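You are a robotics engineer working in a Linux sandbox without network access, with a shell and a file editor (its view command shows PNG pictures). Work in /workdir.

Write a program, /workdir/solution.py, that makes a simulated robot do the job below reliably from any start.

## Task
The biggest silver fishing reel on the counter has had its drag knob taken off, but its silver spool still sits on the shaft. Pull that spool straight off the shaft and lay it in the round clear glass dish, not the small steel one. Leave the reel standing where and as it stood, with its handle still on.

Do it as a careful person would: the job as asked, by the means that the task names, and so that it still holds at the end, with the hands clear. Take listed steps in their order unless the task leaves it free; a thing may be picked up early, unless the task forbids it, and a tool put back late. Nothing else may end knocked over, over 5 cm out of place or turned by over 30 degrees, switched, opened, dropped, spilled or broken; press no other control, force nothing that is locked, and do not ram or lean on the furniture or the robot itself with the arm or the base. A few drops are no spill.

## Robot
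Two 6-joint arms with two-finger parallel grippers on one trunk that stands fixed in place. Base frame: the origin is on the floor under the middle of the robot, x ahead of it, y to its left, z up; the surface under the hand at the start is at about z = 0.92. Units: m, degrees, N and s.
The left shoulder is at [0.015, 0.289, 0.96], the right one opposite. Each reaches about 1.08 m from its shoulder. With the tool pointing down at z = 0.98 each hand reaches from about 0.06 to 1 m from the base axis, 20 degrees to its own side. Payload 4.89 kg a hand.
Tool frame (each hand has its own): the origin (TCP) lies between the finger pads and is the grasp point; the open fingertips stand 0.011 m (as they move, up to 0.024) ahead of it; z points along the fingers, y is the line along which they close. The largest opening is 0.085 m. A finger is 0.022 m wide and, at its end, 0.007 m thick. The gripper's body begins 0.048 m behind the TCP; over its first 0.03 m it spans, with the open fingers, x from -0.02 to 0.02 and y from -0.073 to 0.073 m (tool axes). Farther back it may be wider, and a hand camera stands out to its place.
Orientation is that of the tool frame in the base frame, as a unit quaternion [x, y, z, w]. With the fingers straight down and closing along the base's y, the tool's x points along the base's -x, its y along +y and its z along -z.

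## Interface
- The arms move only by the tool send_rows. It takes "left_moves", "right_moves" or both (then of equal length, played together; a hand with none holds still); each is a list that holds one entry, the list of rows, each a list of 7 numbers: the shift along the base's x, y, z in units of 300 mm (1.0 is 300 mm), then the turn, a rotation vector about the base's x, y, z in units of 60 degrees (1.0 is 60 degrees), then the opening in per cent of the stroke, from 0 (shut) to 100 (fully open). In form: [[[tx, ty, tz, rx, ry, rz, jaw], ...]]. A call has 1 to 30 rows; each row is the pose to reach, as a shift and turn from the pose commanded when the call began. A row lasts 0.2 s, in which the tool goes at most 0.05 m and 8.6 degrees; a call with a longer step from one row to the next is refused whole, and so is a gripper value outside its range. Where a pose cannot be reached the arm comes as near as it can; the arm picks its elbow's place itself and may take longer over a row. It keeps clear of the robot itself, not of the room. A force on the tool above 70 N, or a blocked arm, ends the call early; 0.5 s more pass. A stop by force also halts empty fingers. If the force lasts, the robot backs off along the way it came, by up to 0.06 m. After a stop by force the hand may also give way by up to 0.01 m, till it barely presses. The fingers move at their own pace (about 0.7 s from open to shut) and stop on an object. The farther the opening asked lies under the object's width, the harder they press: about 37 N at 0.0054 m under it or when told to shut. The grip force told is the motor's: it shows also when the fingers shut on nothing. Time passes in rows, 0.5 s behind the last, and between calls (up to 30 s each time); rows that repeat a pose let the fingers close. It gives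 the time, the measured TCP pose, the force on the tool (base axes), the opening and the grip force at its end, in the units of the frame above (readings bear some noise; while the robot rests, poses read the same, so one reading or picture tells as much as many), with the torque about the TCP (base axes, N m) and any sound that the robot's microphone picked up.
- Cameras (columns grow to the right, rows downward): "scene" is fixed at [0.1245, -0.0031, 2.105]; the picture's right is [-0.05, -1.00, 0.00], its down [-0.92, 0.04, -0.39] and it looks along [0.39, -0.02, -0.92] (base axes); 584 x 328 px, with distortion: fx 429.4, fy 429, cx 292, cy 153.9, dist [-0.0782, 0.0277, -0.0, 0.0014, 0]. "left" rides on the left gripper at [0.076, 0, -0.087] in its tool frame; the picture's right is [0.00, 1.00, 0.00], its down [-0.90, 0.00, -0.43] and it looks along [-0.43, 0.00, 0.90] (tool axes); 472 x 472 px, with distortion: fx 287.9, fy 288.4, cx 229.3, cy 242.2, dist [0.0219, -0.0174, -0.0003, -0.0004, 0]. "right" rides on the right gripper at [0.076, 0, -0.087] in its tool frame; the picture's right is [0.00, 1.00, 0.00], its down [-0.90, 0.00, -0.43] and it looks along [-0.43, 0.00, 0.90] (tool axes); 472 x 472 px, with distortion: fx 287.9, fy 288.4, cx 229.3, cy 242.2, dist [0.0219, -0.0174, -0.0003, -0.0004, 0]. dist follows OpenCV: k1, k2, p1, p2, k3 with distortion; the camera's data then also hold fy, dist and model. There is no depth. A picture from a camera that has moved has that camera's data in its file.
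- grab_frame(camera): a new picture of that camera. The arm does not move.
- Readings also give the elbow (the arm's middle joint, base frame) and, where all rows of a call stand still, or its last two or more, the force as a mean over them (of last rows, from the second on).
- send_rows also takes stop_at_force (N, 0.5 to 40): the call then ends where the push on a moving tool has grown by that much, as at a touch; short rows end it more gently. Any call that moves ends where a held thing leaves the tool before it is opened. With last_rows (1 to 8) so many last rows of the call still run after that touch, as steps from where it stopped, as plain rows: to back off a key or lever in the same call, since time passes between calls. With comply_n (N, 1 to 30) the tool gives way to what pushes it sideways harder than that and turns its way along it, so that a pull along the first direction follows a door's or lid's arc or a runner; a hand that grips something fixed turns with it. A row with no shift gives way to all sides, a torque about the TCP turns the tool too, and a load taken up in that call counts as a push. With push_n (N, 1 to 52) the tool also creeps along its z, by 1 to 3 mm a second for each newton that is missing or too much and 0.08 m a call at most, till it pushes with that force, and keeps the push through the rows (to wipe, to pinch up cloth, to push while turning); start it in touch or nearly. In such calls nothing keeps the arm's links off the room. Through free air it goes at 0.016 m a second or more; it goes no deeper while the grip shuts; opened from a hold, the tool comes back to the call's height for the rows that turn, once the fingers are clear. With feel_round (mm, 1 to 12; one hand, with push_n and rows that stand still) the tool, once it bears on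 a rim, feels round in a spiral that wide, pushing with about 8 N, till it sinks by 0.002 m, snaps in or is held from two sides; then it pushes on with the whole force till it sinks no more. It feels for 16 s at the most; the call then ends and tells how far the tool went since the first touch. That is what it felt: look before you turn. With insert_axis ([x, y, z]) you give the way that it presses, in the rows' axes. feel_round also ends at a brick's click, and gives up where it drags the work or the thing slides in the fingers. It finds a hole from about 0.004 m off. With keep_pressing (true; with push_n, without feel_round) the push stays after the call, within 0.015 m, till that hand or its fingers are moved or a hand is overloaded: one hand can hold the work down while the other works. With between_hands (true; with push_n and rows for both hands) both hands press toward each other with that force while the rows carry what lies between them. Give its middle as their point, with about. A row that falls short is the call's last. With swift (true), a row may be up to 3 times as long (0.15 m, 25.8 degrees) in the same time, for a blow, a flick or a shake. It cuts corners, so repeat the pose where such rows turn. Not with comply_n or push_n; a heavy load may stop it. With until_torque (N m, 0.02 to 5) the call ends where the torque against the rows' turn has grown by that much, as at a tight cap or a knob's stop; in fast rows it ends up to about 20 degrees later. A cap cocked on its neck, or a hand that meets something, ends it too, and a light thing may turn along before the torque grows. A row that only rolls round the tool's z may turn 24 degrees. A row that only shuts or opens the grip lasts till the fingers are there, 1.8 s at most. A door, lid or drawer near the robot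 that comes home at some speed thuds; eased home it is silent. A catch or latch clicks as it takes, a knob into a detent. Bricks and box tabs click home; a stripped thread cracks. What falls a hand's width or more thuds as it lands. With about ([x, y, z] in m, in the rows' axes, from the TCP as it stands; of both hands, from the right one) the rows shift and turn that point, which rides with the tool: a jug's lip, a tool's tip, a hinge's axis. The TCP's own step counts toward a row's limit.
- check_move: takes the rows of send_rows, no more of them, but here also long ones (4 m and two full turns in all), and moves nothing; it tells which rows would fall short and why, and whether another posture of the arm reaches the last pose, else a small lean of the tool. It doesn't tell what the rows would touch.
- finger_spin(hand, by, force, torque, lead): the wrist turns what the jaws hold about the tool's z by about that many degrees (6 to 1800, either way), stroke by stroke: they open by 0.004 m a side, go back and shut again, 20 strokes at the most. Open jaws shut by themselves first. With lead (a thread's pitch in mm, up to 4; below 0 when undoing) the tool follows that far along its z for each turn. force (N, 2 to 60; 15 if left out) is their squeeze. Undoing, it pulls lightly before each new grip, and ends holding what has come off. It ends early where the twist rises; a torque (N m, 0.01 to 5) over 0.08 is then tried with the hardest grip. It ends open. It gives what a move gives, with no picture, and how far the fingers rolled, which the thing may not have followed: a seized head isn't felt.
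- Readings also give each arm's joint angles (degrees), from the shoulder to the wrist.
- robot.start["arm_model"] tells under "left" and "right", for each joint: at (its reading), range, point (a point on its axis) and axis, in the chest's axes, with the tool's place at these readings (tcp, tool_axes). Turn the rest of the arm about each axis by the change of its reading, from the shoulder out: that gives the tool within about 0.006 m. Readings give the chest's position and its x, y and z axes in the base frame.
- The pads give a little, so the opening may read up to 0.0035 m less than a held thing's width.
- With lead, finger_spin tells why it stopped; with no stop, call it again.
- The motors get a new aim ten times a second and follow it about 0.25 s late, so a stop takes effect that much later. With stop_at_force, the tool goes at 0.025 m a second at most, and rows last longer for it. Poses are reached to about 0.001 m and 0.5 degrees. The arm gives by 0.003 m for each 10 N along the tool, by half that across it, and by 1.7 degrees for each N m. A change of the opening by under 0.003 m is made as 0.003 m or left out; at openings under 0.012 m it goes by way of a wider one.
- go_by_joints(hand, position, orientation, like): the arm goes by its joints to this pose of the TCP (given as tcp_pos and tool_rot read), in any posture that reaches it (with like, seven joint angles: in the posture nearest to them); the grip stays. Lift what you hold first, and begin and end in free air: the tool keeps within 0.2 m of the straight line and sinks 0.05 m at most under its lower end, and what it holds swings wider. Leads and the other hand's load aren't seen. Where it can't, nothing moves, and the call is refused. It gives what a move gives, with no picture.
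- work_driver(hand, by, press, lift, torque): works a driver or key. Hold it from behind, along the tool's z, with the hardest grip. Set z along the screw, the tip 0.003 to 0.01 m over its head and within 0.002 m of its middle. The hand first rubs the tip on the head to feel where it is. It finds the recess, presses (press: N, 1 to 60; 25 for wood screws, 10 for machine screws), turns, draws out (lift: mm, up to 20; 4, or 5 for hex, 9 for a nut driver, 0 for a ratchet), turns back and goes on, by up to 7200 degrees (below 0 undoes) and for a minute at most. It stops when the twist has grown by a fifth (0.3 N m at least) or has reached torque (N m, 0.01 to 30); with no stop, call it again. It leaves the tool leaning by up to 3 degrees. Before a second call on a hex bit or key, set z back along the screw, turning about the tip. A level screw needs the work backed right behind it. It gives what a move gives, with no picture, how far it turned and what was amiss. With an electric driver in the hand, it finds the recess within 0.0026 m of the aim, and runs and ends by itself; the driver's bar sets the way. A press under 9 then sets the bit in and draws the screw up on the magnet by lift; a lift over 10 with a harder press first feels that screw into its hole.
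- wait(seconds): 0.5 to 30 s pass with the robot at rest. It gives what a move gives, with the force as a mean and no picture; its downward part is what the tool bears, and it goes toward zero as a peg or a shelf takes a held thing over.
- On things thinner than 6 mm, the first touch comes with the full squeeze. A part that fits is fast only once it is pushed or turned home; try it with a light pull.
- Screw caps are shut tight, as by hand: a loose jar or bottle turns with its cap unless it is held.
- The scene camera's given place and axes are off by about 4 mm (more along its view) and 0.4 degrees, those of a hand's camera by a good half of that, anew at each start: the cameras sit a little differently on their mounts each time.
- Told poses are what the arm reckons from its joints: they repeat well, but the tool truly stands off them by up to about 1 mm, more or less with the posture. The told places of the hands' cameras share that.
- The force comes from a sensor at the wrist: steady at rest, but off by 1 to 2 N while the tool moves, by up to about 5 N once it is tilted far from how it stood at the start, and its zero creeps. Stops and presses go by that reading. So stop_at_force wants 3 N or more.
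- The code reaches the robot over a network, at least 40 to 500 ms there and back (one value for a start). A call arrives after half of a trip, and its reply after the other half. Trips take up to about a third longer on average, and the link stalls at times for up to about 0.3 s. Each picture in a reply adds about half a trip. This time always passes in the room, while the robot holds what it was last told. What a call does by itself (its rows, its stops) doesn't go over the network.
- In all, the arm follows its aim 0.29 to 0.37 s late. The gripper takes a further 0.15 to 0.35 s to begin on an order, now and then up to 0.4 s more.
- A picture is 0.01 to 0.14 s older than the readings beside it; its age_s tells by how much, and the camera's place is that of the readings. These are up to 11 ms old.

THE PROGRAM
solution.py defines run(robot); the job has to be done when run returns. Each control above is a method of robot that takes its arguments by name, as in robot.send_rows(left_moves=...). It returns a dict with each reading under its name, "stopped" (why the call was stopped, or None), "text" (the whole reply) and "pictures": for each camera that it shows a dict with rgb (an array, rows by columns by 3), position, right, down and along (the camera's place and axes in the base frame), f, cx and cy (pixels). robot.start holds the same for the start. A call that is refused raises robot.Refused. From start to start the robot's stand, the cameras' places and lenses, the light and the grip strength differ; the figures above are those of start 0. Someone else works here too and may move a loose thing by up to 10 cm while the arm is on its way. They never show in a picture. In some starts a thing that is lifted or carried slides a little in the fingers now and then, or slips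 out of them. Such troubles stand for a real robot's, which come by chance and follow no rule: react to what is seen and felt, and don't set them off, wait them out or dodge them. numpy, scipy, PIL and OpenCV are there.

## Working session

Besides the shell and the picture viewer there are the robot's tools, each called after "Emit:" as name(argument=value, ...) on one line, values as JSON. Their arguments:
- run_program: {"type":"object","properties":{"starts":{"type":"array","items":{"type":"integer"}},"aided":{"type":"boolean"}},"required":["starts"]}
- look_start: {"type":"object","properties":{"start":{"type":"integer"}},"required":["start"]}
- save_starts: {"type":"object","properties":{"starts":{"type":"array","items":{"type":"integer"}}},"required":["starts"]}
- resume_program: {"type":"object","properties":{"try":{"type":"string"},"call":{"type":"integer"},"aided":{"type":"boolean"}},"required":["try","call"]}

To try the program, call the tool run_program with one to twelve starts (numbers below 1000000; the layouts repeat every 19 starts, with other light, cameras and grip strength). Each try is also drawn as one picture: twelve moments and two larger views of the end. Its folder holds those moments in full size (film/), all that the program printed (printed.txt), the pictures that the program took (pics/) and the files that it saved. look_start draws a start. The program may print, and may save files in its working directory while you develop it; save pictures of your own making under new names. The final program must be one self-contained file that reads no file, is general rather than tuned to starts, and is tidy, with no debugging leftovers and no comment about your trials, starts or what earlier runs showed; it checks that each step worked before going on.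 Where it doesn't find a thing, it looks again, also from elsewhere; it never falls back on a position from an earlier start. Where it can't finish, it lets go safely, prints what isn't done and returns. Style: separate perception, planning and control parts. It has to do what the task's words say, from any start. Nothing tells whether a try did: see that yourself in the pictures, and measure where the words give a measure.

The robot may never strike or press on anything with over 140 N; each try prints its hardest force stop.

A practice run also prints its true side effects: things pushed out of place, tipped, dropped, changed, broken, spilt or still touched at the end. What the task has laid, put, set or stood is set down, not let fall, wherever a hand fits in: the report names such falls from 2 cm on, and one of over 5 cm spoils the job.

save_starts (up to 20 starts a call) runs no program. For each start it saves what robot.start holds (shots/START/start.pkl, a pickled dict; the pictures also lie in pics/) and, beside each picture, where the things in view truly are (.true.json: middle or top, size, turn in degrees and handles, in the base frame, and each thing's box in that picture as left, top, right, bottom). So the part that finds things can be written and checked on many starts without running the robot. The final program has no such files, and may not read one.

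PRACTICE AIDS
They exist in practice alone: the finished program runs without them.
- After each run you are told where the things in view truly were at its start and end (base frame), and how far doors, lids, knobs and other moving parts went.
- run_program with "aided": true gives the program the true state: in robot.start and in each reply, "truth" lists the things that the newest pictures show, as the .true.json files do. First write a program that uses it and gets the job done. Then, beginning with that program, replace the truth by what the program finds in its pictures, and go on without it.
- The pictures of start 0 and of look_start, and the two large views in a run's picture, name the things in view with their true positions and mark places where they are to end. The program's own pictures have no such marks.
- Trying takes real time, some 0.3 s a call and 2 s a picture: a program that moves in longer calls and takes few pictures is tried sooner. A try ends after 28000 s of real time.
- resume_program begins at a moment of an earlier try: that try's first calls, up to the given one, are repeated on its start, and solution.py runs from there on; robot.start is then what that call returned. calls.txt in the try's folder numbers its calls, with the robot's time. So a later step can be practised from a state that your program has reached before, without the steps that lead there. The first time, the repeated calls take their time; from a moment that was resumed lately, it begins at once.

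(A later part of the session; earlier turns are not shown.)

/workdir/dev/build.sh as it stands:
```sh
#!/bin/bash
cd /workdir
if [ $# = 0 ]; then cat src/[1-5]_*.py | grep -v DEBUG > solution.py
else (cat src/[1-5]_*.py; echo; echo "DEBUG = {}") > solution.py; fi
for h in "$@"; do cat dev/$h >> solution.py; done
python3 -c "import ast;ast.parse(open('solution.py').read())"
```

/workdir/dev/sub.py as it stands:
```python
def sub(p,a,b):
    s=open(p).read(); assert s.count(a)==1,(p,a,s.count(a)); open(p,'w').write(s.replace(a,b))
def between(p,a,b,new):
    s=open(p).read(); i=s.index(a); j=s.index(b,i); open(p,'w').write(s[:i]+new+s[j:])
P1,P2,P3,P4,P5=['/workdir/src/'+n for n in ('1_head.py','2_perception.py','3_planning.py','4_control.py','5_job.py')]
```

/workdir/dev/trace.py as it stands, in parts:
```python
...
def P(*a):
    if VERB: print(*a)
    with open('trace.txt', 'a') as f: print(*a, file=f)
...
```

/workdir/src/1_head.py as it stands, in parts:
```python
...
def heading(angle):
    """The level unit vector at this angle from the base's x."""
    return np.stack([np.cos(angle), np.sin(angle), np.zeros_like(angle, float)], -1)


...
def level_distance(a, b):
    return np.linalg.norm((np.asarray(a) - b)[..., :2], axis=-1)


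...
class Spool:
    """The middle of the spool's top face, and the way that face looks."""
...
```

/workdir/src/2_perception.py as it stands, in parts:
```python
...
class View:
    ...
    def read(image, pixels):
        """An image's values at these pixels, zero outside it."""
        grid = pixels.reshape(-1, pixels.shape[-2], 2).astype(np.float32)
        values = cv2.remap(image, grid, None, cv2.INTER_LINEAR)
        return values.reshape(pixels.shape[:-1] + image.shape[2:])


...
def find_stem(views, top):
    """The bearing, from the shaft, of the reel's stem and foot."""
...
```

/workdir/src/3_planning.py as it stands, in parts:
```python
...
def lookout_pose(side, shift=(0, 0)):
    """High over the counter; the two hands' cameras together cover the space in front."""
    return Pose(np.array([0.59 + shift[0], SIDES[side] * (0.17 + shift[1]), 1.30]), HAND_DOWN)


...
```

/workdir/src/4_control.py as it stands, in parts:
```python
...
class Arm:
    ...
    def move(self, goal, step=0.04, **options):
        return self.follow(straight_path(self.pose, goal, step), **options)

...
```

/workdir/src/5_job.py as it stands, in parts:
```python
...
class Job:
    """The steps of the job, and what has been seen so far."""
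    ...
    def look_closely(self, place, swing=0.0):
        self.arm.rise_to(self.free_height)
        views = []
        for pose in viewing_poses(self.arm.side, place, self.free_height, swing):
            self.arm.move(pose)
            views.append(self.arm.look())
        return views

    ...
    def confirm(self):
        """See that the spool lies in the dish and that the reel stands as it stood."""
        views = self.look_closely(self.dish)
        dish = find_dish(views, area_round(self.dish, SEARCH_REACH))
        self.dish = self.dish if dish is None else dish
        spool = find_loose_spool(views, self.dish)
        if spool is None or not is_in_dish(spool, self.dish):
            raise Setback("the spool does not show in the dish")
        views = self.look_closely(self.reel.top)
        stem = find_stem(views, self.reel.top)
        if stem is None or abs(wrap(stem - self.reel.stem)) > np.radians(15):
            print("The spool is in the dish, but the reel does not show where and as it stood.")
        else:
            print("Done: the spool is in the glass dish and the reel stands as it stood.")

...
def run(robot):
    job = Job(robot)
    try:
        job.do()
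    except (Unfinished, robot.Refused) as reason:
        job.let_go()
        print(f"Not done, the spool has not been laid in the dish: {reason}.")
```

Emit:
run_program(starts=[112,113,114,115,116,117,118,119,120,121,122,123], aided=true)

```text
start 112: the program ran to its end; ended at 82 s after 43 calls; force stops 0; side effects: none; picture: runs/015_start112/film.png
truly, at the start (base frame, m): big reel middle [0.646, 0.075, 0.988], turned -90.0 degrees; big reel drag knob middle [0.565, 0.35, 0.929], turned -90.0 degrees; big reel bail middle [0.67, 0.081, 1.039], turned to -0.0 degrees (shut 0.0, open 140.0); big reel spool middle [0.688, 0.075, 1.033], turned -90.0 degrees; big reel rotor middle [0.688, 0.075, 1.007], turned to -4.5 degrees (shut 0.0, open 360.0); big reel handle middle [0.712, 0.098, 0.964], turned 180.0 degrees; glass parts dish middle [0.555, -0.083, 0.93], turned -90.0 degrees; big reel handle grip middle [0.74, 0.153, 0.97], turned to 1.5 degrees (shut 0.0, open 360.0); big reel screw cap middle [0.682, 0.057, 0.957], turned -1.0 degrees; brass shim washer middle [0.666, -0.354, 0.924], turned -90.0 degrees; brass shim washer middle [0.686, -0.336, 0.924], turned -90.0 degrees; steel washer dish middle [0.68, -0.35, 0.927], turned -90.0 degrees; brass shim washer middle [0.692, -0.362, 0.924], turned -90.0 degrees
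truly, at the end (base frame, m): big reel middle [0.646, 0.074, 0.988], turned -90.0 degrees; big reel bail middle [0.67, 0.081, 1.039], turned to -0.0 degrees (shut 0.0, open 140.0); big reel rotor middle [0.688, 0.074, 1.007], turned to -4.2 degrees (shut 0.0, open 360.0); big reel screw cap middle [0.683, 0.056, 0.957], turned 0.0 degrees; big reel handle middle [0.712, 0.097, 0.964], turned 180.0 degrees; big reel handle grip middle [0.74, 0.152, 0.97], turned to 1.5 degrees (shut 0.0, open 360.0); big reel spool middle [0.555, -0.084, 0.947], turned -90.0 degrees; glass parts dish middle [0.555, -0.083, 0.93], turned -90.0 degrees; crumpled tissue middle [0.88, 0.156, 0.928]; twisted tissue middle [0.903, -0.021, 0.928]; small reel bail middle [0.977, 0.015, 1.01], turned to -0.0 degrees (shut 0.0, open 140.0); stripped reel drag knob middle [0.887, 0.2, 0.927], turned -55.0 degrees; small reel drag knob middle [0.991, 0.03, 1.022], turned -129.0 degrees; small reel spool middle [0.993, 0.017, 1.004], turned -129.0 degrees; spool washer middle [0.899, 0.226, 0.92], turned -90.0 degrees; small reel rotor middle [0.994, 0.004, 0.986], turned to -1.1 degrees (shut 0.0, open 360.0)
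truly, parts that move: big reel bail turns from 0 (shut) to 140 (open) degrees: -0 at the start, -0 to -0 on the way, -0 at the end; big reel rotor turns from 0 (shut) to 360 (open) degrees: -4.5 at the start, -4.5 to -4.2 on the way, -4.2 at the end; big reel handle grip turns from 0 (shut) to 360 (open) degrees: 1.5 at the start, 1.5 to 1.5 on the way, 1.5 at the end; small reel bail turns from 0 (shut) to 140 (open) degrees: -0 at the start, -0 to -0 on the way, -0 at the end; small reel rotor turns from 0 (shut) to 360 (open) degrees: -1.1 at the start, -1.1 to -1.1 on the way, -1.1 at the end; stripped reel bail turns from 0 (shut) to 140 (open) degrees: -0 at the start, -0 to -0 on the way, -0 at the end
Done: the spool is in the glass dish and the reel stands as it stood.

start 113: the program ran to its end; ended at 82 s after 43 calls; force stops 0; side effects: none; picture: runs/015_start113/film.png
truly, at the start (base frame, m): big reel middle [0.646, 0.075, 0.988], turned -90.0 degrees; glass parts dish middle [0.555, -0.083, 0.93], turned -90.0 degrees; brass shim washer middle [0.666, -0.354, 0.924], turned -90.0 degrees; brass shim washer middle [0.686, -0.336, 0.924], turned -90.0 degrees; steel washer dish middle [0.68, -0.35, 0.927], turned -90.0 degrees; big reel bail middle [0.67, 0.081, 1.039], turned to -0.0 degrees (shut 0.0, open 140.0); brass shim washer middle [0.692, -0.362, 0.924], turned -90.0 degrees; big reel spool middle [0.688, 0.075, 1.033], turned -90.0 degrees; big reel rotor middle [0.688, 0.075, 1.007], turned to -4.5 degrees (shut 0.0, open 360.0); big reel drag knob middle [0.565, 0.35, 0.929], turned -90.0 degrees; big reel screw cap middle [0.682, 0.057, 0.957], turned -1.0 degrees; big reel handle middle [0.712,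 0.098, 0.964], turned 180.0 degrees; big reel handle grip middle [0.74, 0.153, 0.97], turned to 1.5 degrees (shut 0.0, open 360.0); reel oil bottle cap middle [0.81, -0.49, 1.018], turned -90.0 degrees
truly, at the end (base frame, m): big reel middle [0.646, 0.075, 0.988], turned -90.0 degrees; big reel bail middle [0.67, 0.081, 1.039], turned to -0.0 degrees (shut 0.0, open 140.0); big reel rotor middle [0.688, 0.075, 1.007], turned to -4.3 degrees (shut 0.0, open 360.0); big reel screw cap middle [0.682, 0.057, 0.957], turned 0.0 degrees; big reel handle middle [0.712, 0.098, 0.964], turned 180.0 degrees; big reel handle grip middle [0.739, 0.153, 0.97], turned to 1.5 degrees (shut 0.0, open 360.0); big reel spool middle [0.556, -0.082, 0.947], turned -90.0 degrees; glass parts dish middle [0.555, -0.083, 0.93], turned -90.0 degrees; crumpled tissue middle [0.88, 0.156, 0.928]; twisted tissue middle [0.903, -0.021, 0.928]; stripped reel drag knob middle [0.887, 0.2, 0.927], turned -55.0 degrees; small reel bail middle [0.977, 0.015, 1.01], turned to -0.0 degrees (shut 0.0, open 140.0); small reel drag knob middle [0.991, 0.03, 1.022], turned -129.0 degrees; small reel spool middle [0.993, 0.017, 1.004], turned -129.0 degrees; spool washer middle [0.899, 0.226, 0.92], turned -90.0 degrees; small reel rotor middle [0.994, 0.004, 0.986], turned to -1.1 degrees (shut 0.0, open 360.0)
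truly, parts that move: big reel bail turns from 0 (shut) to 140 (open) degrees: -0 at the start, -0 to -0 on the way, -0 at the end; big reel rotor turns from 0 (shut) to 360 (open) degrees: -4.5 at the start, -4.5 to -4.3 on the way, -4.3 at the end; big reel handle grip turns from 0 (shut) to 360 (open) degrees: 1.5 at the start, 1.5 to 1.5 on the way, 1.5 at the end; small reel bail turns from 0 (shut) to 140 (open) degrees: -0 at the start, -0 to -0 on the way, -0 at the end; small reel rotor turns from 0 (shut) to 360 (open) degrees: -1.1 at the start, -1.1 to -1.1 on the way, -1.1 at the end; stripped reel bail turns from 0 (shut) to 140 (open) degrees: -0 at the start, -0 to -0 on the way, -0 at the end
Done: the spool is in the glass dish and the reel stands as it stood.

start 114: the program ran to its end; ended at 86 s after 43 calls; force stops 0; side effects: none; picture: runs/015_start114/film.png
truly, at the start (base frame, m): big reel middle [0.646, 0.025, 0.988], turned -90.0 degrees; big reel bail middle [0.67, 0.031, 1.039], turned to -0.0 degrees (shut 0.0, open 140.0); big reel drag knob middle [0.565, 0.3, 0.929], turned -90.0 degrees; big reel spool middle [0.688, 0.025, 1.033], turned -90.0 degrees; glass parts dish middle [0.555, -0.133, 0.93], turned -90.0 degrees; big reel rotor middle [0.688, 0.025, 1.007], turned to -4.5 degrees (shut 0.0, open 360.0); big reel handle middle [0.712, 0.048, 0.964], turned 180.0 degrees; big reel handle grip middle [0.74, 0.103, 0.97], turned to 1.5 degrees (shut 0.0, open 360.0)
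truly, at the end (base frame, m): big reel middle [0.646, 0.024, 0.988], turned -90.0 degrees; big reel bail middle [0.67, 0.03, 1.039], turned to -0.0 degrees (shut 0.0, open 140.0); big reel rotor middle [0.689, 0.024, 1.007], turned to -4.3 degrees (shut 0.0, open 360.0); big reel screw cap middle [0.683, 0.006, 0.957], turned 0.0 degrees; big reel handle middle [0.712, 0.047, 0.964], turned 180.0 degrees; big reel handle grip middle [0.74, 0.102, 0.97], turned to 1.5 degrees (shut 0.0, open 360.0); big reel spool middle [0.55, -0.136, 0.947], turned -90.0 degrees; glass parts dish middle [0.555, -0.133, 0.93], turned -90.0 degrees; crumpled tissue middle [0.88, 0.106, 0.928]; twisted tissue middle [0.903, -0.071, 0.928]; stripped reel drag knob middle [0.887, 0.15, 0.927], turned -55.0 degrees; small reel bail middle [0.977, -0.035, 1.01], turned to -0.0 degrees (shut 0.0, open 140.0); small reel drag knob middle [0.991, -0.02, 1.022], turned -129.0 degrees; small reel spool middle [0.993, -0.033, 1.004], turned -129.0 degrees; spool washer middle [0.899, 0.176, 0.92], turned -90.0 degrees; small reel rotor middle [0.994, -0.046, 0.986], turned to -1.1 degrees (shut 0.0, open 360.0)
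truly, parts that move: big reel bail turns from 0 (shut) to 140 (open) degrees: -0 at the start, -0 to -0 on the way, -0 at the end; big reel rotor turns from 0 (shut) to 360 (open) degrees: -4.5 at the start, -4.5 to -4.3 on the way, -4.3 at the end; big reel handle grip turns from 0 (shut) to 360 (open) degrees: 1.5 at the start, 1.5 to 1.5 on the way, 1.5 at the end; small reel bail turns from 0 (shut) to 140 (open) degrees: -0 at the start, -0 to -0 on the way, -0 at the end; small reel rotor turns from 0 (shut) to 360 (open) degrees: -1.1 at the start, -1.1 to -1.1 on the way, -1.1 at the end; stripped reel bail turns from 0 (shut) to 140 (open) degrees: -0 at the start, -0 to -0 on the way, -0 at the end; big reel handle drive turns from 0 (shut) to 360 (open) degrees: -0.9 at the start, -0.9 to -0.9 on the way, -0.9 at the end
Done: the spool is in the glass dish and the reel stands as it stood.

start 115: the program ran to its end; ended at 81 s after 43 calls; force stops 0; side effects: none; picture: runs/015_start115/film.png
truly, at the start (base frame, m): big reel middle [0.696, 0.075, 0.988], turned -90.0 degrees; big reel drag knob middle [0.615, 0.35, 0.929], turned -90.0 degrees; glass parts dish middle [0.605, -0.083, 0.93], turned -90.0 degrees; big reel bail middle [0.72, 0.081, 1.039], turned to -0.0 degrees (shut 0.0, open 140.0); big reel spool middle [0.738, 0.075, 1.033], turned -90.0 degrees; brass shim washer middle [0.716, -0.354, 0.924], turned -90.0 degrees; big reel rotor middle [0.738, 0.075, 1.007], turned to -4.5 degrees (shut 0.0, open 360.0); brass shim washer middle [0.736, -0.336, 0.924], turned -90.0 degrees; steel washer dish middle [0.73, -0.35, 0.927], turned -90.0 degrees; big reel handle middle [0.762, 0.098, 0.964],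 turned 180.0 degrees; brass shim washer middle [0.742, -0.362, 0.924], turned -90.0 degrees; big reel handle grip middle [0.79, 0.153, 0.97], turned to 1.5 degrees (shut 0.0, open 360.0); big reel screw cap middle [0.732, 0.057, 0.957], turned -1.0 degrees
truly, at the end (base frame, m): big reel middle [0.696, 0.075, 0.988], turned -90.0 degrees; big reel bail middle [0.72, 0.081, 1.039], turned to -0.0 degrees (shut 0.0, open 140.0); big reel rotor middle [0.738, 0.075, 1.007], turned to -4.3 degrees (shut 0.0, open 360.0); big reel screw cap middle [0.732, 0.057, 0.957], turned 0.0 degrees; big reel handle middle [0.762, 0.098, 0.964], turned 180.0 degrees; big reel handle grip middle [0.789, 0.153, 0.97], turned to 1.5 degrees (shut 0.0, open 360.0); big reel spool middle [0.603, -0.086, 0.947], turned -90.0 degrees; glass parts dish middle [0.605, -0.083, 0.93], turned -90.0 degrees; crumpled tissue middle [0.93, 0.156, 0.928]; twisted tissue middle [0.953, -0.021, 0.928]; stripped reel drag knob middle [0.937, 0.2, 0.927], turned -55.0 degrees; small reel bail middle [1.027, 0.015, 1.01], turned to -0.0 degrees (shut 0.0, open 140.0); small reel drag knob middle [1.041, 0.03, 1.022], turned -129.0 degrees; small reel spool middle [1.043, 0.017, 1.004], turned -129.0 degrees; spool washer middle [0.949, 0.226, 0.92], turned -90.0 degrees; small reel rotor middle [1.044, 0.004, 0.986], turned to -1.1 degrees (shut 0.0, open 360.0)
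truly, parts that move: big reel bail turns from 0 (shut) to 140 (open) degrees: -0 at the start, -0 to -0 on the way, -0 at the end; big reel rotor turns from 0 (shut) to 360 (open) degrees: -4.5 at the start, -4.5 to -4.3 on the way, -4.3 at the end; big reel handle grip turns from 0 (shut) to 360 (open) degrees: 1.5 at the start, 1.5 to 1.5 on the way, 1.5 at the end; small reel bail turns from 0 (shut) to 140 (open) degrees: -0 at the start, -0 to -0 on the way, -0 at the end; small reel rotor turns from 0 (shut) to 360 (open) degrees: -1.1 at the start, -1.1 to -1.1 on the way, -1.1 at the end; stripped reel bail turns from 0 (shut) to 140 (open) degrees: -0 at the start, -0 to -0 on the way, -0 at the end
Done: the spool is in the glass dish and the reel stands as it stood.

start 116: the program ran to its end; ended at 77 s after 43 calls; force stops 0; side effects: none; picture: runs/015_start116/film.png
truly, at the start (base frame, m): big reel middle [0.646, 0.075, 0.988], turned -90.0 degrees; glass parts dish middle [0.555, -0.083, 0.93], turned -90.0 degrees; big reel bail middle [0.67, 0.081, 1.039], turned to -0.0 degrees (shut 0.0, open 140.0); big reel spool middle [0.688, 0.075, 1.033], turned -90.0 degrees; big reel rotor middle [0.688, 0.075, 1.007], turned to -4.5 degrees (shut 0.0, open 360.0); big reel screw cap middle [0.682, 0.057, 0.957], turned -1.0 degrees; big reel handle middle [0.712, 0.098, 0.964], turned 180.0 degrees; big reel drag knob middle [0.565, 0.35, 0.929], turned -90.0 degrees; big reel handle grip middle [0.74, 0.153, 0.97], turned to 1.5 degrees (shut 0.0, open 360.0); steel washer dish middle [0.68, -0.35, 0.927], turned -90.0 degrees
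truly, at the end (base frame, m): big reel middle [0.646, 0.075, 0.988], turned -90.0 degrees; big reel bail middle [0.67, 0.081, 1.039], turned to -0.0 degrees (shut 0.0, open 140.0); big reel rotor middle [0.688, 0.075, 1.007], turned to -4.3 degrees (shut 0.0, open 360.0); big reel screw cap middle [0.682, 0.057, 0.957], turned 0.0 degrees; big reel handle middle [0.712, 0.098, 0.964], turned 180.0 degrees; big reel handle grip middle [0.74, 0.153, 0.97], turned to 1.5 degrees (shut 0.0, open 360.0); big reel spool middle [0.555, -0.085, 0.947], turned -90.0 degrees; glass parts dish middle [0.555, -0.083, 0.93], turned -90.0 degrees; crumpled tissue middle [0.88, 0.156, 0.928]; twisted tissue middle [0.903, -0.021, 0.928]; small reel bail middle [0.977, 0.015, 1.01], turned to -0.0 degrees (shut 0.0, open 140.0); stripped reel drag knob middle [0.887, 0.201, 0.927], turned -55.0 degrees; small reel drag knob middle [0.991, 0.03, 1.022], turned -129.0 degrees; small reel spool middle [0.993, 0.017, 1.004], turned -129.0 degrees; spool washer middle [0.899, 0.226, 0.92], turned -90.0 degrees; small reel rotor middle [0.994, 0.005, 0.986], turned to -1.1 degrees (shut 0.0, open 360.0)
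truly, parts that move: big reel bail turns from 0 (shut) to 140 (open) degrees: -0 at the start, -0 to -0 on the way, -0 at the end; big reel rotor turns from 0 (shut) to 360 (open) degrees: -4.5 at the start, -4.5 to -4.3 on the way, -4.3 at the end; big reel handle grip turns from 0 (shut) to 360 (open) degrees: 1.5 at the start, 1.5 to 1.5 on the way, 1.5 at the end; small reel bail turns from 0 (shut) to 140 (open) degrees: -0 at the start, -0 to -0 on the way, -0 at the end; small reel rotor turns from 0 (shut) to 360 (open) degrees: -1.1 at the start, -1.1 to -1.1 on the way, -1.1 at the end; stripped reel bail turns from 0 (shut) to 140 (open) degrees: -0 at the start, -0 to -0 on the way, -0 at the end
Done: the spool is in the glass dish and the reel stands as it stood.

start 117: the program ran to its end; ended at 97 s after 45 calls; force stops 0; side effects: none; picture: runs/015_start117/film.png
truly, at the start (base frame, m): big reel middle [0.646, 0.025, 0.988], turned -90.0 degrees; glass parts dish middle [0.555, -0.133, 0.93], turned -90.0 degrees; brass shim washer middle [0.666, -0.404, 0.924], turned -90.0 degrees; brass shim washer middle [0.686, -0.386, 0.924], turned -90.0 degrees; steel washer dish middle [0.68, -0.4, 0.927], turned -90.0 degrees; brass shim washer middle [0.692, -0.412, 0.924], turned -90.0 degrees; big reel bail middle [0.67, 0.031, 1.039], turned to -0.0 degrees (shut 0.0, open 140.0); big reel spool middle [0.688, 0.025, 1.033], turned -90.0 degrees; big reel drag knob middle [0.565, 0.3, 0.929], turned -90.0 degrees; big reel rotor middle [0.688, 0.025, 1.007], turned to -4.5 degrees (shut 0.0, open 360.0)
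truly, at the end (base frame, m): big reel middle [0.646, 0.024, 0.988], turned -90.0 degrees; big reel bail middle [0.67, 0.03, 1.039], turned to -0.0 degrees (shut 0.0, open 140.0); big reel rotor middle [0.689, 0.024, 1.007], turned to -4.3 degrees (shut 0.0, open 360.0); big reel screw cap middle [0.683, 0.006, 0.957], turned 0.0 degrees; big reel handle middle [0.712, 0.047, 0.964], turned 180.0 degrees; big reel handle grip middle [0.74, 0.102, 0.97], turned to 1.5 degrees (shut 0.0, open 360.0); big reel spool middle [0.556, -0.137, 0.947], turned -90.0 degrees; glass parts dish middle [0.555, -0.133, 0.93], turned -90.0 degrees; crumpled tissue middle [0.88, 0.106, 0.928]; twisted tissue middle [0.903, -0.071, 0.928]; stripped reel drag knob middle [0.887, 0.151, 0.927], turned -55.0 degrees; small reel bail middle [0.977, -0.035, 1.01], turned to -0.0 degrees (shut 0.0, open 140.0); small reel drag knob middle [0.991, -0.02, 1.022], turned -129.0 degrees; small reel spool middle [0.993, -0.033, 1.004], turned -129.0 degrees; spool washer middle [0.899, 0.176, 0.92], turned -90.0 degrees; small reel rotor middle [0.994, -0.045, 0.986], turned to -1.1 degrees (shut 0.0, open 360.0)
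truly, parts that move: big reel bail turns from 0 (shut) to 140 (open) degrees: -0 at the start, -0 to -0 on the way, -0 at the end; big reel rotor turns from 0 (shut) to 360 (open) degrees: -4.5 at the start, -4.5 to -4.3 on the way, -4.3 at the end; big reel handle grip turns from 0 (shut) to 360 (open) degrees: 1.5 at the start, 1.5 to 1.5 on the way, 1.5 at the end; small reel bail turns from 0 (shut) to 140 (open) degrees: -0 at the start, -0 to -0 on the way, -0 at the end; small reel rotor turns from 0 (shut) to 360 (open) degrees: -1.1 at the start, -1.1 to -1.1 on the way, -1.1 at the end; stripped reel bail turns from 0 (shut) to 140 (open) degrees: -0 at the start, -0 to -0 on the way, -0 at the end
Done: the spool is in the glass dish and the reel stands as it stood.

start 118: the program ran to its end; ended at 95 s after 43 calls; force stops 0; side effects: none; picture: runs/015_start118/film.png
truly, at the start (base frame, m): big reel middle [0.696, 0.075, 0.988], turned -90.0 degrees
truly, at the end (base frame, m): big reel middle [0.696, 0.075, 0.988], turned -90.0 degrees; big reel bail middle [0.72, 0.081, 1.039], turned to -0.0 degrees (shut 0.0, open 140.0); big reel rotor middle [0.738, 0.075, 1.007], turned to -4.4 degrees (shut 0.0, open 360.0); big reel screw cap middle [0.732, 0.057, 0.957], turned 0.0 degrees; big reel handle middle [0.762, 0.098, 0.964], turned 180.0 degrees; big reel handle grip middle [0.79, 0.153, 0.97], turned to 1.5 degrees (shut 0.0, open 360.0); big reel spool middle [0.606, -0.081, 0.947], turned -90.0 degrees; glass parts dish middle [0.605, -0.083, 0.93], turned -90.0 degrees; crumpled tissue middle [0.93, 0.156, 0.928]; twisted tissue middle [0.953, -0.021, 0.928]; stripped reel drag knob middle [0.937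, 0.201, 0.927], turned -55.0 degrees; small reel bail middle [1.027, 0.015, 1.01], turned to -0.0 degrees (shut 0.0, open 140.0); small reel drag knob middle [1.041, 0.03, 1.022], turned -129.0 degrees; small reel spool middle [1.043, 0.017, 1.004], turned -129.0 degrees; spool washer middle [0.949, 0.226, 0.92], turned -90.0 degrees; small reel rotor middle [1.044, 0.005, 0.986], turned to -1.1 degrees (shut 0.0, open 360.0)
truly, parts that move: big reel bail turns from 0 (shut) to 140 (open) degrees: -0 at the start, -0 to -0 on the way, -0 at the end; big reel rotor turns from 0 (shut) to 360 (open) degrees: -4.5 at the start, -4.5 to -4.4 on the way, -4.4 at the end; big reel handle grip turns from 0 (shut) to 360 (open) degrees: 1.5 at the start, 1.5 to 1.5 on the way, 1.5 at the end; small reel bail turns from 0 (shut) to 140 (open) degrees: -0 at the start, -0 to -0 on the way, -0 at the end; small reel rotor turns from 0 (shut) to 360 (open) degrees: -1.1 at the start, -1.1 to -1.1 on the way, -1.1 at the end
Done: the spool is in the glass dish and the reel stands as it stood.

start 119: the program ran to its end; ended at 97 s after 43 calls; force stops 0; side effects: none; picture: runs/015_start119/film.png
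truly, at the start (base frame, m): big reel middle [0.646, 0.075, 0.988], turned -90.0 degrees; big reel bail middle [0.67, 0.081, 1.039], turned to -0.0 degrees (shut 0.0, open 140.0); big reel spool middle [0.688, 0.075, 1.033], turned -90.0 degrees; big reel rotor middle [0.688, 0.075, 1.007], turned to -4.5 degrees (shut 0.0, open 360.0); big reel drag knob middle [0.565, 0.35, 0.929], turned -90.0 degrees; glass parts dish middle [0.555, -0.083, 0.93], turned -90.0 degrees; big reel handle middle [0.712, 0.098, 0.964], turned 180.0 degrees; big reel screw cap middle [0.682, 0.057, 0.957], turned -1.0 degrees; big reel handle grip middle [0.74, 0.153, 0.97], turned to 1.5 degrees (shut 0.0, open 360.0)
truly, at the end (base frame, m): big reel middle [0.646, 0.075, 0.988], turned -90.0 degrees; big reel bail middle [0.67, 0.081, 1.039], turned to -0.0 degrees (shut 0.0, open 140.0); big reel rotor middle [0.688, 0.075, 1.007], turned to -4.3 degrees (shut 0.0, open 360.0); big reel screw cap middle [0.682, 0.057, 0.957], turned 0.0 degrees; big reel handle middle [0.712, 0.098, 0.964], turned 180.0 degrees; big reel handle grip middle [0.74, 0.153, 0.97], turned to 1.5 degrees (shut 0.0, open 360.0); big reel spool middle [0.557, -0.081, 0.947], turned -90.0 degrees; glass parts dish middle [0.555, -0.083, 0.93], turned -90.0 degrees; crumpled tissue middle [0.88, 0.156, 0.928]; twisted tissue middle [0.903, -0.021, 0.928]; stripped reel drag knob middle [0.887, 0.201, 0.927], turned -55.0 degrees; small reel bail middle [0.977, 0.015, 1.01], turned to -0.0 degrees (shut 0.0, open 140.0); small reel drag knob middle [0.991, 0.03, 1.022], turned -129.0 degrees; small reel spool middle [0.993, 0.017, 1.004], turned -129.0 degrees; spool washer middle [0.899, 0.226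, 0.92], turned -90.0 degrees; small reel rotor middle [0.994, 0.005, 0.986], turned to -1.1 degrees (shut 0.0, open 360.0)
truly, parts that move: big reel bail turns from 0 (shut) to 140 (open) degrees: -0 at the start, -0 to -0 on the way, -0 at the end; big reel rotor turns from 0 (shut) to 360 (open) degrees: -4.5 at the start, -4.5 to -4.3 on the way, -4.3 at the end; big reel handle grip turns from 0 (shut) to 360 (open) degrees: 1.5 at the start, 1.5 to 1.5 on the way, 1.5 at the end; small reel bail turns from 0 (shut) to 140 (open) degrees: -0 at the start, -0 to -0 on the way, -0 at the end; small reel rotor turns from 0 (shut) to 360 (open) degrees: -1.1 at the start, -1.1 to -1.1 on the way, -1.1 at the end; stripped reel bail turns from 0 (shut) to 140 (open) degrees: -0 at the start, -0 to -0 on the way, -0 at the end
Done: the spool is in the glass dish and the reel stands as it stood.

start 120: the program ran to its end; ended at 91 s after 43 calls; force stops 0; side effects: none; picture: runs/015_start120/film.png
truly, at the start (base frame, m): big reel middle [0.646, 0.025, 0.988], turned -90.0 degrees; big reel bail middle [0.67, 0.031, 1.039], turned to -0.0 degrees (shut 0.0, open 140.0); big reel spool middle [0.688, 0.025, 1.033], turned -90.0 degrees; big reel drag knob middle [0.565, 0.3, 0.929], turned -90.0 degrees; big reel rotor middle [0.688, 0.025, 1.007], turned to -4.5 degrees (shut 0.0, open 360.0); glass parts dish middle [0.555, -0.133, 0.93], turned -90.0 degrees; big reel handle middle [0.712, 0.048, 0.964], turned 180.0 degrees; big reel handle grip middle [0.74, 0.103, 0.97], turned to 1.5 degrees (shut 0.0, open 360.0); brass shim washer middle [0.666, -0.404, 0.924], turned -90.0 degrees; big reel screw cap middle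 [0.682, 0.007, 0.957], turned -1.0 degrees; brass shim washer middle [0.686, -0.386, 0.924], turned -90.0 degrees; steel washer dish middle [0.68, -0.4, 0.927], turned -90.0 degrees; brass shim washer middle [0.692, -0.412, 0.924], turned -90.0 degrees
truly, at the end (base frame, m): big reel middle [0.646, 0.025, 0.988], turned -90.0 degrees; big reel bail middle [0.67, 0.031, 1.039], turned to -0.0 degrees (shut 0.0, open 140.0); big reel rotor middle [0.688, 0.025, 1.007], turned to -4.4 degrees (shut 0.0, open 360.0); big reel screw cap middle [0.682, 0.007, 0.957], turned 0.0 degrees; big reel handle middle [0.712, 0.048, 0.964], turned 180.0 degrees; big reel handle grip middle [0.74, 0.103, 0.97], turned to 1.5 degrees (shut 0.0, open 360.0); big reel spool middle [0.554, -0.133, 0.947], turned -90.0 degrees; glass parts dish middle [0.555, -0.133, 0.93], turned -90.0 degrees; crumpled tissue middle [0.88, 0.106, 0.928]; twisted tissue middle [0.903, -0.071, 0.928]; stripped reel drag knob middle [0.887, 0.15, 0.927], turned -55.0 degrees; small reel bail middle [0.977, -0.035, 1.01], turned to -0.0 degrees (shut 0.0, open 140.0); small reel drag knob middle [0.991, -0.02, 1.022], turned -129.0 degrees; small reel spool middle [0.993, -0.033, 1.004], turned -129.0 degrees; spool washer middle [0.899, 0.176, 0.92], turned -90.0 degrees; small reel rotor middle [0.994, -0.046, 0.986], turned to -1.1 degrees (shut 0.0, open 360.0)
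truly, parts that move: big reel bail turns from 0 (shut) to 140 (open) degrees: -0 at the start, -0 to -0 on the way, -0 at the end; big reel rotor turns from 0 (shut) to 360 (open) degrees: -4.5 at the start, -4.5 to -4.4 on the way, -4.4 at the end; big reel handle grip turns from 0 (shut) to 360 (open) degrees: 1.5 at the start, 1.5 to 1.5 on the way, 1.5 at the end; small reel bail turns from 0 (shut) to 140 (open) degrees: -0 at the start, -0 to -0 on the way, -0 at the end; small reel rotor turns from 0 (shut) to 360 (open) degrees: -1.1 at the start, -1.1 to -1.1 on the way, -1.1 at the end; stripped reel bail turns from 0 (shut) to 140 (open) degrees: -0 at the start, -0 to -0 on the way, -0 at the end
Done: the spool is in the glass dish and the reel stands as it stood.

start 121: the program ran to its end; ended at 84 s after 43 calls; force stops 0; side effects: none; picture: runs/015_start121/film.png
truly, at the start (base frame, m): big reel middle [0.696, 0.075, 0.988], turned -90.0 degrees; glass parts dish middle [0.605, -0.083, 0.93], turned -90.0 degrees; brass shim washer middle [0.716, -0.354, 0.924], turned -90.0 degrees; big reel bail middle [0.72, 0.081, 1.039], turned to -0.0 degrees (shut 0.0, open 140.0); brass shim washer middle [0.736, -0.336, 0.924], turned -90.0 degrees; steel washer dish middle [0.73, -0.35, 0.927], turned -90.0 degrees; brass shim washer middle [0.742, -0.362, 0.924], turned -90.0 degrees; big reel spool middle [0.738, 0.075, 1.033], turned -90.0 degrees; big reel rotor middle [0.738, 0.075, 1.007], turned to -4.5 degrees (shut 0.0, open 360.0); big reel drag knob middle [0.615, 0.35, 0.929], turned -90.0 degrees; big reel screw cap middle [0.732, 0.057, 0.957], turned -1.0 degrees; big reel handle middle [0.762,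 0.098, 0.964], turned 180.0 degrees
truly, at the end (base frame, m): big reel middle [0.696, 0.075, 0.988], turned -90.0 degrees; big reel bail middle [0.72, 0.081, 1.039], turned to -0.0 degrees (shut 0.0, open 140.0); big reel rotor middle [0.738, 0.075, 1.007], turned to -4.4 degrees (shut 0.0, open 360.0); big reel screw cap middle [0.732, 0.057, 0.957], turned 0.0 degrees; big reel handle middle [0.762, 0.098, 0.964], turned 180.0 degrees; big reel handle grip middle [0.79, 0.153, 0.97], turned to 1.5 degrees (shut 0.0, open 360.0); big reel spool middle [0.603, -0.082, 0.947], turned -86.0 degrees; glass parts dish middle [0.605, -0.083, 0.93], turned -90.0 degrees; crumpled tissue middle [0.93, 0.156, 0.928]; twisted tissue middle [0.953, -0.021, 0.928]; stripped reel drag knob middle [0.937, 0.2, 0.927], turned -55.0 degrees; small reel bail middle [1.027, 0.015, 1.01], turned to -0.0 degrees (shut 0.0, open 140.0); small reel drag knob middle [1.041, 0.03, 1.022], turned -129.0 degrees; small reel spool middle [1.043, 0.017, 1.004], turned -129.0 degrees; spool washer middle [0.949, 0.226, 0.92], turned -90.0 degrees; small reel rotor middle [1.044, 0.004, 0.986], turned to -1.1 degrees (shut 0.0, open 360.0)
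truly, parts that move: big reel bail turns from 0 (shut) to 140 (open) degrees: -0 at the start, -0 to -0 on the way, -0 at the end; big reel rotor turns from 0 (shut) to 360 (open) degrees: -4.5 at the start, -4.5 to -4.4 on the way, -4.4 at the end; big reel handle grip turns from 0 (shut) to 360 (open) degrees: 1.5 at the start, 1.5 to 1.5 on the way, 1.5 at the end; small reel bail turns from 0 (shut) to 140 (open) degrees: -0 at the start, -0 to -0 on the way, -0 at the end; small reel rotor turns from 0 (shut) to 360 (open) degrees: -1.1 at the start, -1.1 to -1.1 on the way, -1.1 at the end
Done: the spool is in the glass dish and the reel stands as it stood.

start 122: the program ran to its end; ended at 78 s after 43 calls; force stops 0; side effects: none; picture: runs/015_start122/film.png
truly, at the start (base frame, m): big reel middle [0.646, 0.075, 0.988], turned -90.0 degrees; big reel bail middle [0.67, 0.081, 1.039], turned to -0.0 degrees (shut 0.0, open 140.0); big reel spool middle [0.688, 0.075, 1.033], turned -90.0 degrees; glass parts dish middle [0.555, -0.083, 0.93], turned -90.0 degrees; big reel rotor middle [0.688, 0.075, 1.007], turned to -4.5 degrees (shut 0.0, open 360.0); big reel drag knob middle [0.565, 0.35, 0.929], turned -90.0 degrees; big reel handle middle [0.712, 0.098, 0.964], turned 180.0 degrees; big reel screw cap middle [0.682, 0.057, 0.957], turned -1.0 degrees; big reel handle grip middle [0.74, 0.153, 0.97], turned to 1.5 degrees (shut 0.0, open 360.0); brass shim washer middle [0.666, -0.354, 0.924], turned -90.0 degrees; brass shim washer middle [0.686, -0.336, 0.924], turned -90.0 degrees; steel washer dish middle [0.68, -0.35, 0.927], turned -90.0 degrees; brass shim washer middle [0.692, -0.362, 0.924], turned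 -90.0 degrees
truly, at the end (base frame, m): big reel middle [0.647, 0.074, 0.988], turned -90.0 degrees; big reel bail middle [0.671, 0.08, 1.039], turned to -0.0 degrees (shut 0.0, open 140.0); big reel rotor middle [0.689, 0.074, 1.007], turned to -4.3 degrees (shut 0.0, open 360.0); big reel screw cap middle [0.683, 0.055, 0.957], turned 0.0 degrees; big reel handle middle [0.713, 0.096, 0.964], turned 180.0 degrees; big reel handle grip middle [0.74, 0.152, 0.97], turned to 1.5 degrees (shut 0.0, open 360.0); big reel spool middle [0.553, -0.084, 0.947], turned -83.0 degrees; glass parts dish middle [0.555, -0.083, 0.93], turned -90.0 degrees; crumpled tissue middle [0.88, 0.156, 0.928]; twisted tissue middle [0.903, -0.021, 0.928]; stripped reel drag knob middle [0.887, 0.2, 0.927], turned -55.0 degrees; small reel bail middle [0.977, 0.015, 1.01], turned to -0.0 degrees (shut 0.0, open 140.0); small reel drag knob middle [0.991, 0.03, 1.022], turned -129.0 degrees; small reel spool middle [0.993, 0.017, 1.004], turned -129.0 degrees; spool washer middle [0.899, 0.226, 0.92], turned -90.0 degrees; small reel rotor middle [0.994, 0.004, 0.986], turned to -1.1 degrees (shut 0.0, open 360.0)
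truly, parts that move: big reel bail turns from 0 (shut) to 140 (open) degrees: -0 at the start, -0 to -0 on the way, -0 at the end; big reel rotor turns from 0 (shut) to 360 (open) degrees: -4.5 at the start, -4.5 to -4.3 on the way, -4.3 at the end; big reel handle grip turns from 0 (shut) to 360 (open) degrees: 1.5 at the start, 1.5 to 1.5 on the way, 1.5 at the end; small reel bail turns from 0 (shut) to 140 (open) degrees: -0 at the start, -0 to -0 on the way, -0 at the end; small reel rotor turns from 0 (shut) to 360 (open) degrees: -1.1 at the start, -1.1 to -1.1 on the way, -1.1 at the end; stripped reel bail turns from 0 (shut) to 140 (open) degrees: -0 at the start, -0 to -0 on the way, -0 at the end
Done: the spool is in the glass dish and the reel stands as it stood.

start 123: the program ran to its end; ended at 80 s after 43 calls; force stops 0; side effects: none; picture: runs/015_start123/film.png
truly, at the start (base frame, m): big reel middle [0.646, 0.025, 0.988], turned -90.0 degrees; big reel bail middle [0.67, 0.031, 1.039], turned to -0.0 degrees (shut 0.0, open 140.0); big reel drag knob middle [0.565, 0.3, 0.929], turned -90.0 degrees; big reel spool middle [0.688, 0.025, 1.033], turned -90.0 degrees; big reel rotor middle [0.688, 0.025, 1.007], turned to -4.5 degrees (shut 0.0, open 360.0); big reel handle middle [0.712, 0.048, 0.964], turned 180.0 degrees; big reel handle grip middle [0.74, 0.103, 0.97], turned to 1.5 degrees (shut 0.0, open 360.0); glass parts dish middle [0.555, -0.133, 0.93], turned -90.0 degrees; big reel screw cap middle [0.682, 0.007, 0.957], turned -1.0 degrees; brass shim washer middle [0.666, -0.404, 0.924], turned -90.0 degrees; brass shim washer middle [0.686, -0.386, 0.924], turned -90.0 degrees; steel washer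 dish middle [0.68, -0.4, 0.927], turned -90.0 degrees; brass shim washer middle [0.692, -0.412, 0.924], turned -90.0 degrees
truly, at the end (base frame, m): big reel middle [0.646, 0.025, 0.988], turned -90.0 degrees; big reel bail middle [0.67, 0.031, 1.039], turned to -0.0 degrees (shut 0.0, open 140.0); big reel rotor middle [0.688, 0.025, 1.007], turned to -4.4 degrees (shut 0.0, open 360.0); big reel screw cap middle [0.682, 0.007, 0.957], turned 0.0 degrees; big reel handle middle [0.712, 0.048, 0.964], turned 180.0 degrees; big reel handle grip middle [0.74, 0.103, 0.97], turned to 1.5 degrees (shut 0.0, open 360.0); big reel spool middle [0.558, -0.132, 0.947], turned -84.0 degrees; glass parts dish middle [0.555, -0.133, 0.93], turned -90.0 degrees; crumpled tissue middle [0.88, 0.106, 0.928]; twisted tissue middle [0.903, -0.071, 0.928]; stripped reel drag knob middle [0.887, 0.15, 0.927], turned -55.0 degrees; small reel bail middle [0.977, -0.035, 1.01], turned to -0.0 degrees (shut 0.0, open 140.0); small reel drag knob middle [0.991, -0.02, 1.022], turned -129.0 degrees; small reel spool middle [0.993, -0.033, 1.004], turned -129.0 degrees; spool washer middle [0.899, 0.176, 0.92], turned -90.0 degrees; small reel rotor middle [0.994, -0.046, 0.986], turned to -1.1 degrees (shut 0.0, open 360.0)
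truly, parts that move: big reel bail turns from 0 (shut) to 140 (open) degrees: -0 at the start, -0 to -0 on the way, -0 at the end; big reel rotor turns from 0 (shut) to 360 (open) degrees: -4.5 at the start, -4.5 to -4.4 on the way, -4.4 at the end; big reel handle grip turns from 0 (shut) to 360 (open) degrees: 1.5 at the start, 1.5 to 1.5 on the way, 1.5 at the end; small reel bail turns from 0 (shut) to 140 (open) degrees: -0 at the start, -0 to -0 on the way, -0 at the end; small reel rotor turns from 0 (shut) to 360 (open) degrees: -1.1 at the start, -1.1 to -1.1 on the way, -1.1 at the end; stripped reel bail turns from 0 (shut) to 140 (open) degrees: -0 at the start, -0 to -0 on the way, -0 at the end
Done: the spool is in the glass dish and the reel stands as it stood.
```

```bash
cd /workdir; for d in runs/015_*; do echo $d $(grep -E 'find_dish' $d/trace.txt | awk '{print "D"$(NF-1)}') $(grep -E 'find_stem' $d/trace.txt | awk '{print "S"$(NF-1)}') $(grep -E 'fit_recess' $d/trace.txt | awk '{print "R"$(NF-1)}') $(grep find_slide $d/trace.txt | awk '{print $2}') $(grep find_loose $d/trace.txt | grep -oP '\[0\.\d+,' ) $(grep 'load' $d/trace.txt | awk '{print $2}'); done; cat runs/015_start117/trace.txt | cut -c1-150
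```

```text
runs/015_start112 D0.88 D0.81 D0.91 S0.50 S0.50 R0.15 R0.23 R0.39 0 0 0 0 0.0000 [0.72, -0.14 0.91
runs/015_start113 D0.92 D0.84 D0.93 S0.48 S0.47 R0.14 R0.20 R0.22 0.0000 0.0010 0.0000 0.0000 0.0010 [0.76, 0.07 1.19
runs/015_start114 D0.87 D0.82 D0.90 S0.35 S0.36 R0.16 R0.22 R0.28 0.0060 0.0060 0.0060 0.0060 0.0070 [0.72, -0.68 0.54
runs/015_start115 D0.89 D0.80 D0.89 S0.28 S0.32 R0.15 R0.13 R0.23 0.0020 0.0020 0.0010 0.0020 0.0020 [0.6, -0.67 0.54
runs/015_start116 D0.92 D0.84 D0.89 S0.37 S0.38 R0.19 R0.23 R0.25 0 0 0 0 0 [0.65, -0.46 0.79
runs/015_start117 D0.86 D0.91 D0.93 S0.49 S0.42 R0.15 R0.18 R0.42 0.0020 0.0300 0.0300 0.0290 0.0290 0.0360 [0.74, -0.17 0.85
runs/015_start118 D0.88 D0.85 D0.92 S0.39 S0.39 R0.21 R0.20 R0.22 0.0000 0.0000 0.0000 0.0000 0.0000 [0.74, -0.26 0.70
runs/015_start119 D0.87 D0.84 D0.92 S0.34 S0.34 R0.21 R0.22 R0.18 0.0020 0.0020 0.0020 0.0020 0.0020 [0.65, -0.17 0.60
runs/015_start120 D0.91 D0.77 D0.89 S0.32 S0.31 R0.20 R0.35 R0.39 0.0010 0 0.0000 0.0010 0.0000 [0.7, -0.29 0.96
runs/015_start121 D0.90 D0.71 D0.82 S0.42 S0.42 R0.17 R0.20 R0.22 0.0010 0.0010 0.0020 0.0010 0.0020 [0.64, 0.05 0.81
runs/015_start122 D0.90 D0.82 D0.93 S0.45 S0.46 R0.18 R0.24 R0.32 0.0060 0.0060 0.0160 0.0160 0.0160 [0.71, 0.04 0.64
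runs/015_start123 D0.88 D0.88 D0.93 S0.33 S0.41 R0.21 R0.18 R0.22 0 0 0.0040 0.0050 0.0040 [0.62, 0.03 0.56
> survey t=0 
  find_open_spool Spool([0.692  0.024  1.0265] ax [0. 0. 1.])  1.1s
  find_dish [ 0.556 -0.136  0.94 ] 0.86 2.3s
> locate_spool t=4 {'big reel spool': ([0.688, 0.025, 1.033], 0)}
  find_open_spool Spool([0.69   0.022  1.0265] ax [0. 0. 1.])  0.1s
  fit_recess Spool([0.6892 0.0247 1.0309] ax [ 0. -0.  1.]) 0.15 0.1s
  find_bail 2.1991  0.0s
  find_stem 3.1503 0.49 0.1s
> grip t=21 {'big reel spool': ([0.688, 0.025, 1.033], 0)}
  fit_recess Spool([0.6894 0.0245 1.0327] ax [ 0. -0.  1.]) 0.18 0.1s
  refit_spool Spool([0.6894 0.0245 1.0327] ax [ 0. -0.  1.])  0.1s
  fit_recess Spool([0.6893 0.0245 1.0323] ax [0. 0. 1.]) 0.42 0.2s
  refit_spool Spool([0.6893 0.0245 1.0323] ax [0. 0. 1.])  0.2s
   load -0.17 op 0.0643 [0.6893 0.0245 1.0391]
> lift t=40 {'big reel spool': ([0.688, 0.025, 1.033], 0)}
    ['heard: pop']
   load 0.85 op 0.0576 [0.6891 0.0247 1.0448]
  find_slide 0.0020  0.0s
  find_slide 0.0300  0.0s
  find_slide 0.0300  0.0s
> lay_in_dish t=50 {'big reel spool': ([0.689, 0.025, 1.103], 1)}
  find_slide 0.0290  0.0s
  find_dish [ 0.554 -0.136  0.94 ] 0.91 0.2s
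  find_slide 0.0290  0.0s
   short left stopped in row 17 (left hand): the force on the tool changed by as much as was asked; the commanded pose now lies on the row's line, as 
  find_slide 0.0360  0.0s
> let_go t=65 {'big reel spool': ([0.556, -0.137, 0.947], 0)}
> confirm t=71 {'big reel spool': ([0.556, -0.137, 0.947], 0)}
  find_dish [ 0.556 -0.132  0.94 ] 0.93 0.3s
  find_loose_spool Spool([ 0.5562 -0.1378  0.9452] ax [0. 0. 1.]) [0.74, 0.55, 0.55, 0.56, 0.6] 5.9s
  find_stem 3.1678 0.42 0.1s
```

View /workdir/runs/015_start122/film.png

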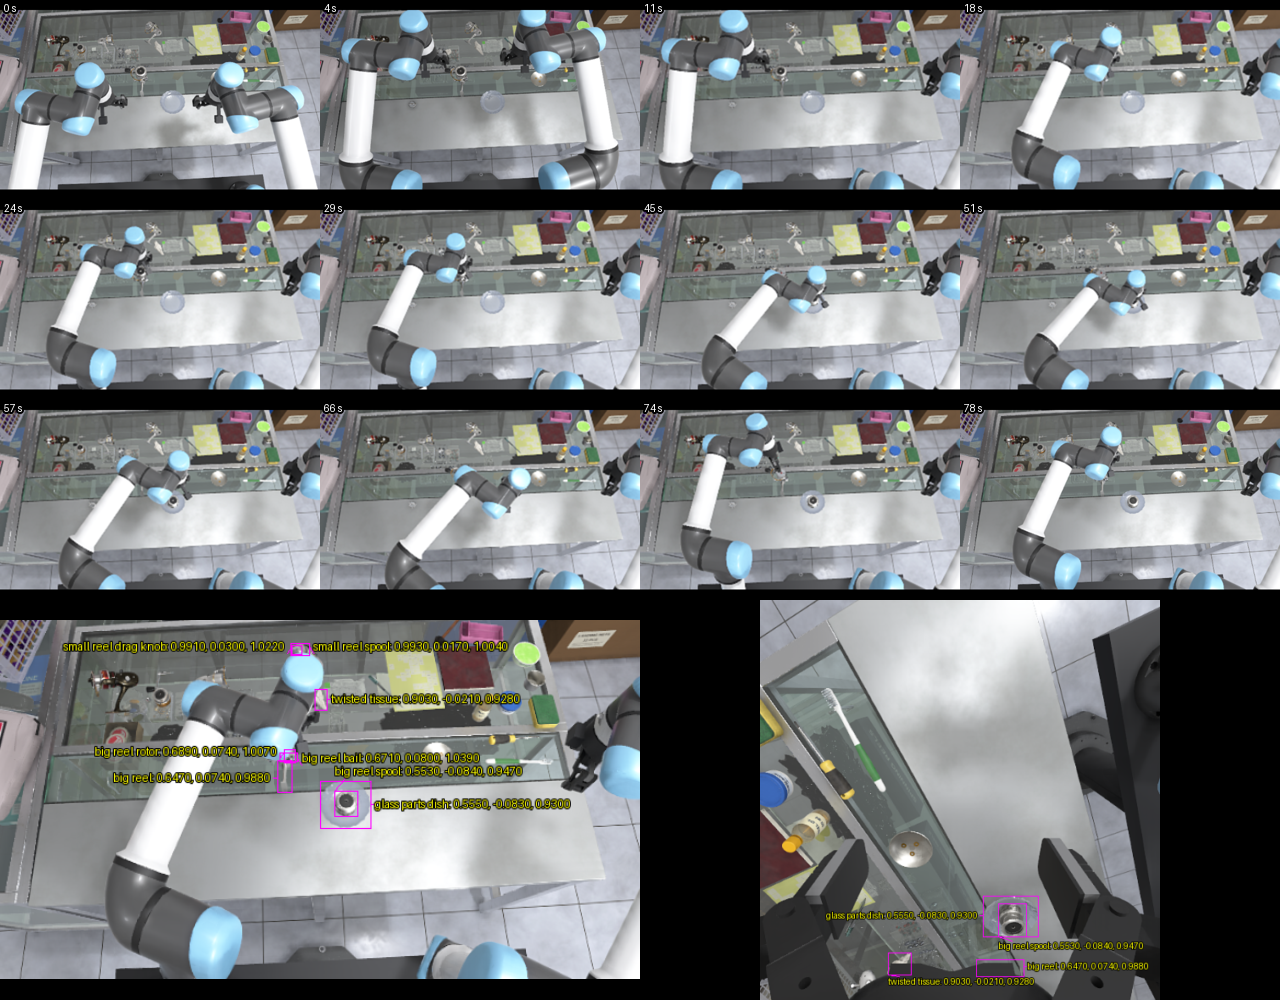

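```bash
cd /workdir && cat > /tmp/e.py <<'E'
exec(open('/workdir/dev/sub.py').read())
sub(P5,'''        views = self.look_closely(self.reel.top)
        stem = find_stem(views, self.reel.top)
''','''        stem = find_stem(self.look_closely(self.reel.top), self.reel.top)
        self.arm.move(lookout_pose(self.arm.side))
''')
sub(P5,'''        print(f"Not done, the spool has not been laid in the dish: {reason}.")''','''        print(f"Not done: the spool is not known to lie in the dish, as {reason}.")''')
E
python3 /tmp/e.py; cat > dev/h_move.py <<'E'

_rng = [None]
def _off(robot):
    if _rng[0] is None: _rng[0] = np.random.default_rng(int(np.sum(robot.start['pictures']['scene']['rgb'])))
    return 0.1 * heading(_rng[0].uniform(0, 6.28))
_sv = Job.survey
def sv(self):
    _sv(self); o = _off(self.robot); self.place = self.place + o; P('MOVE place', o)
Job.survey = sv
_gr = Job.grip
def gr(self, spool, views):
    if not getattr(self, 'moved', 0):
        self.moved = 1; o = 0.6 * _off(self.robot); P('MOVE reel', o)
        spool = Spool(spool.top + o, spool.axis); self.reel.top = self.reel.top + o; self.place = spool.middle
    return _gr(self, spool, views)
Job.grip = gr
_ld = Job.lay_in_dish
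def ld(self, spool):
    while not getattr(self, 'moved2', 0):
        o = _off(self.robot)
        if level_distance(self.dish + o, self.reel.top) > 0.17: self.moved2 = 1; self.dish = self.dish + o; P('MOVE dish', o)
    return _ld(self, spool)
Job.lay_in_dish = ld
VERB = 0
E
dev/build.sh h_move.py trace.py
```

```text
(no output)
```

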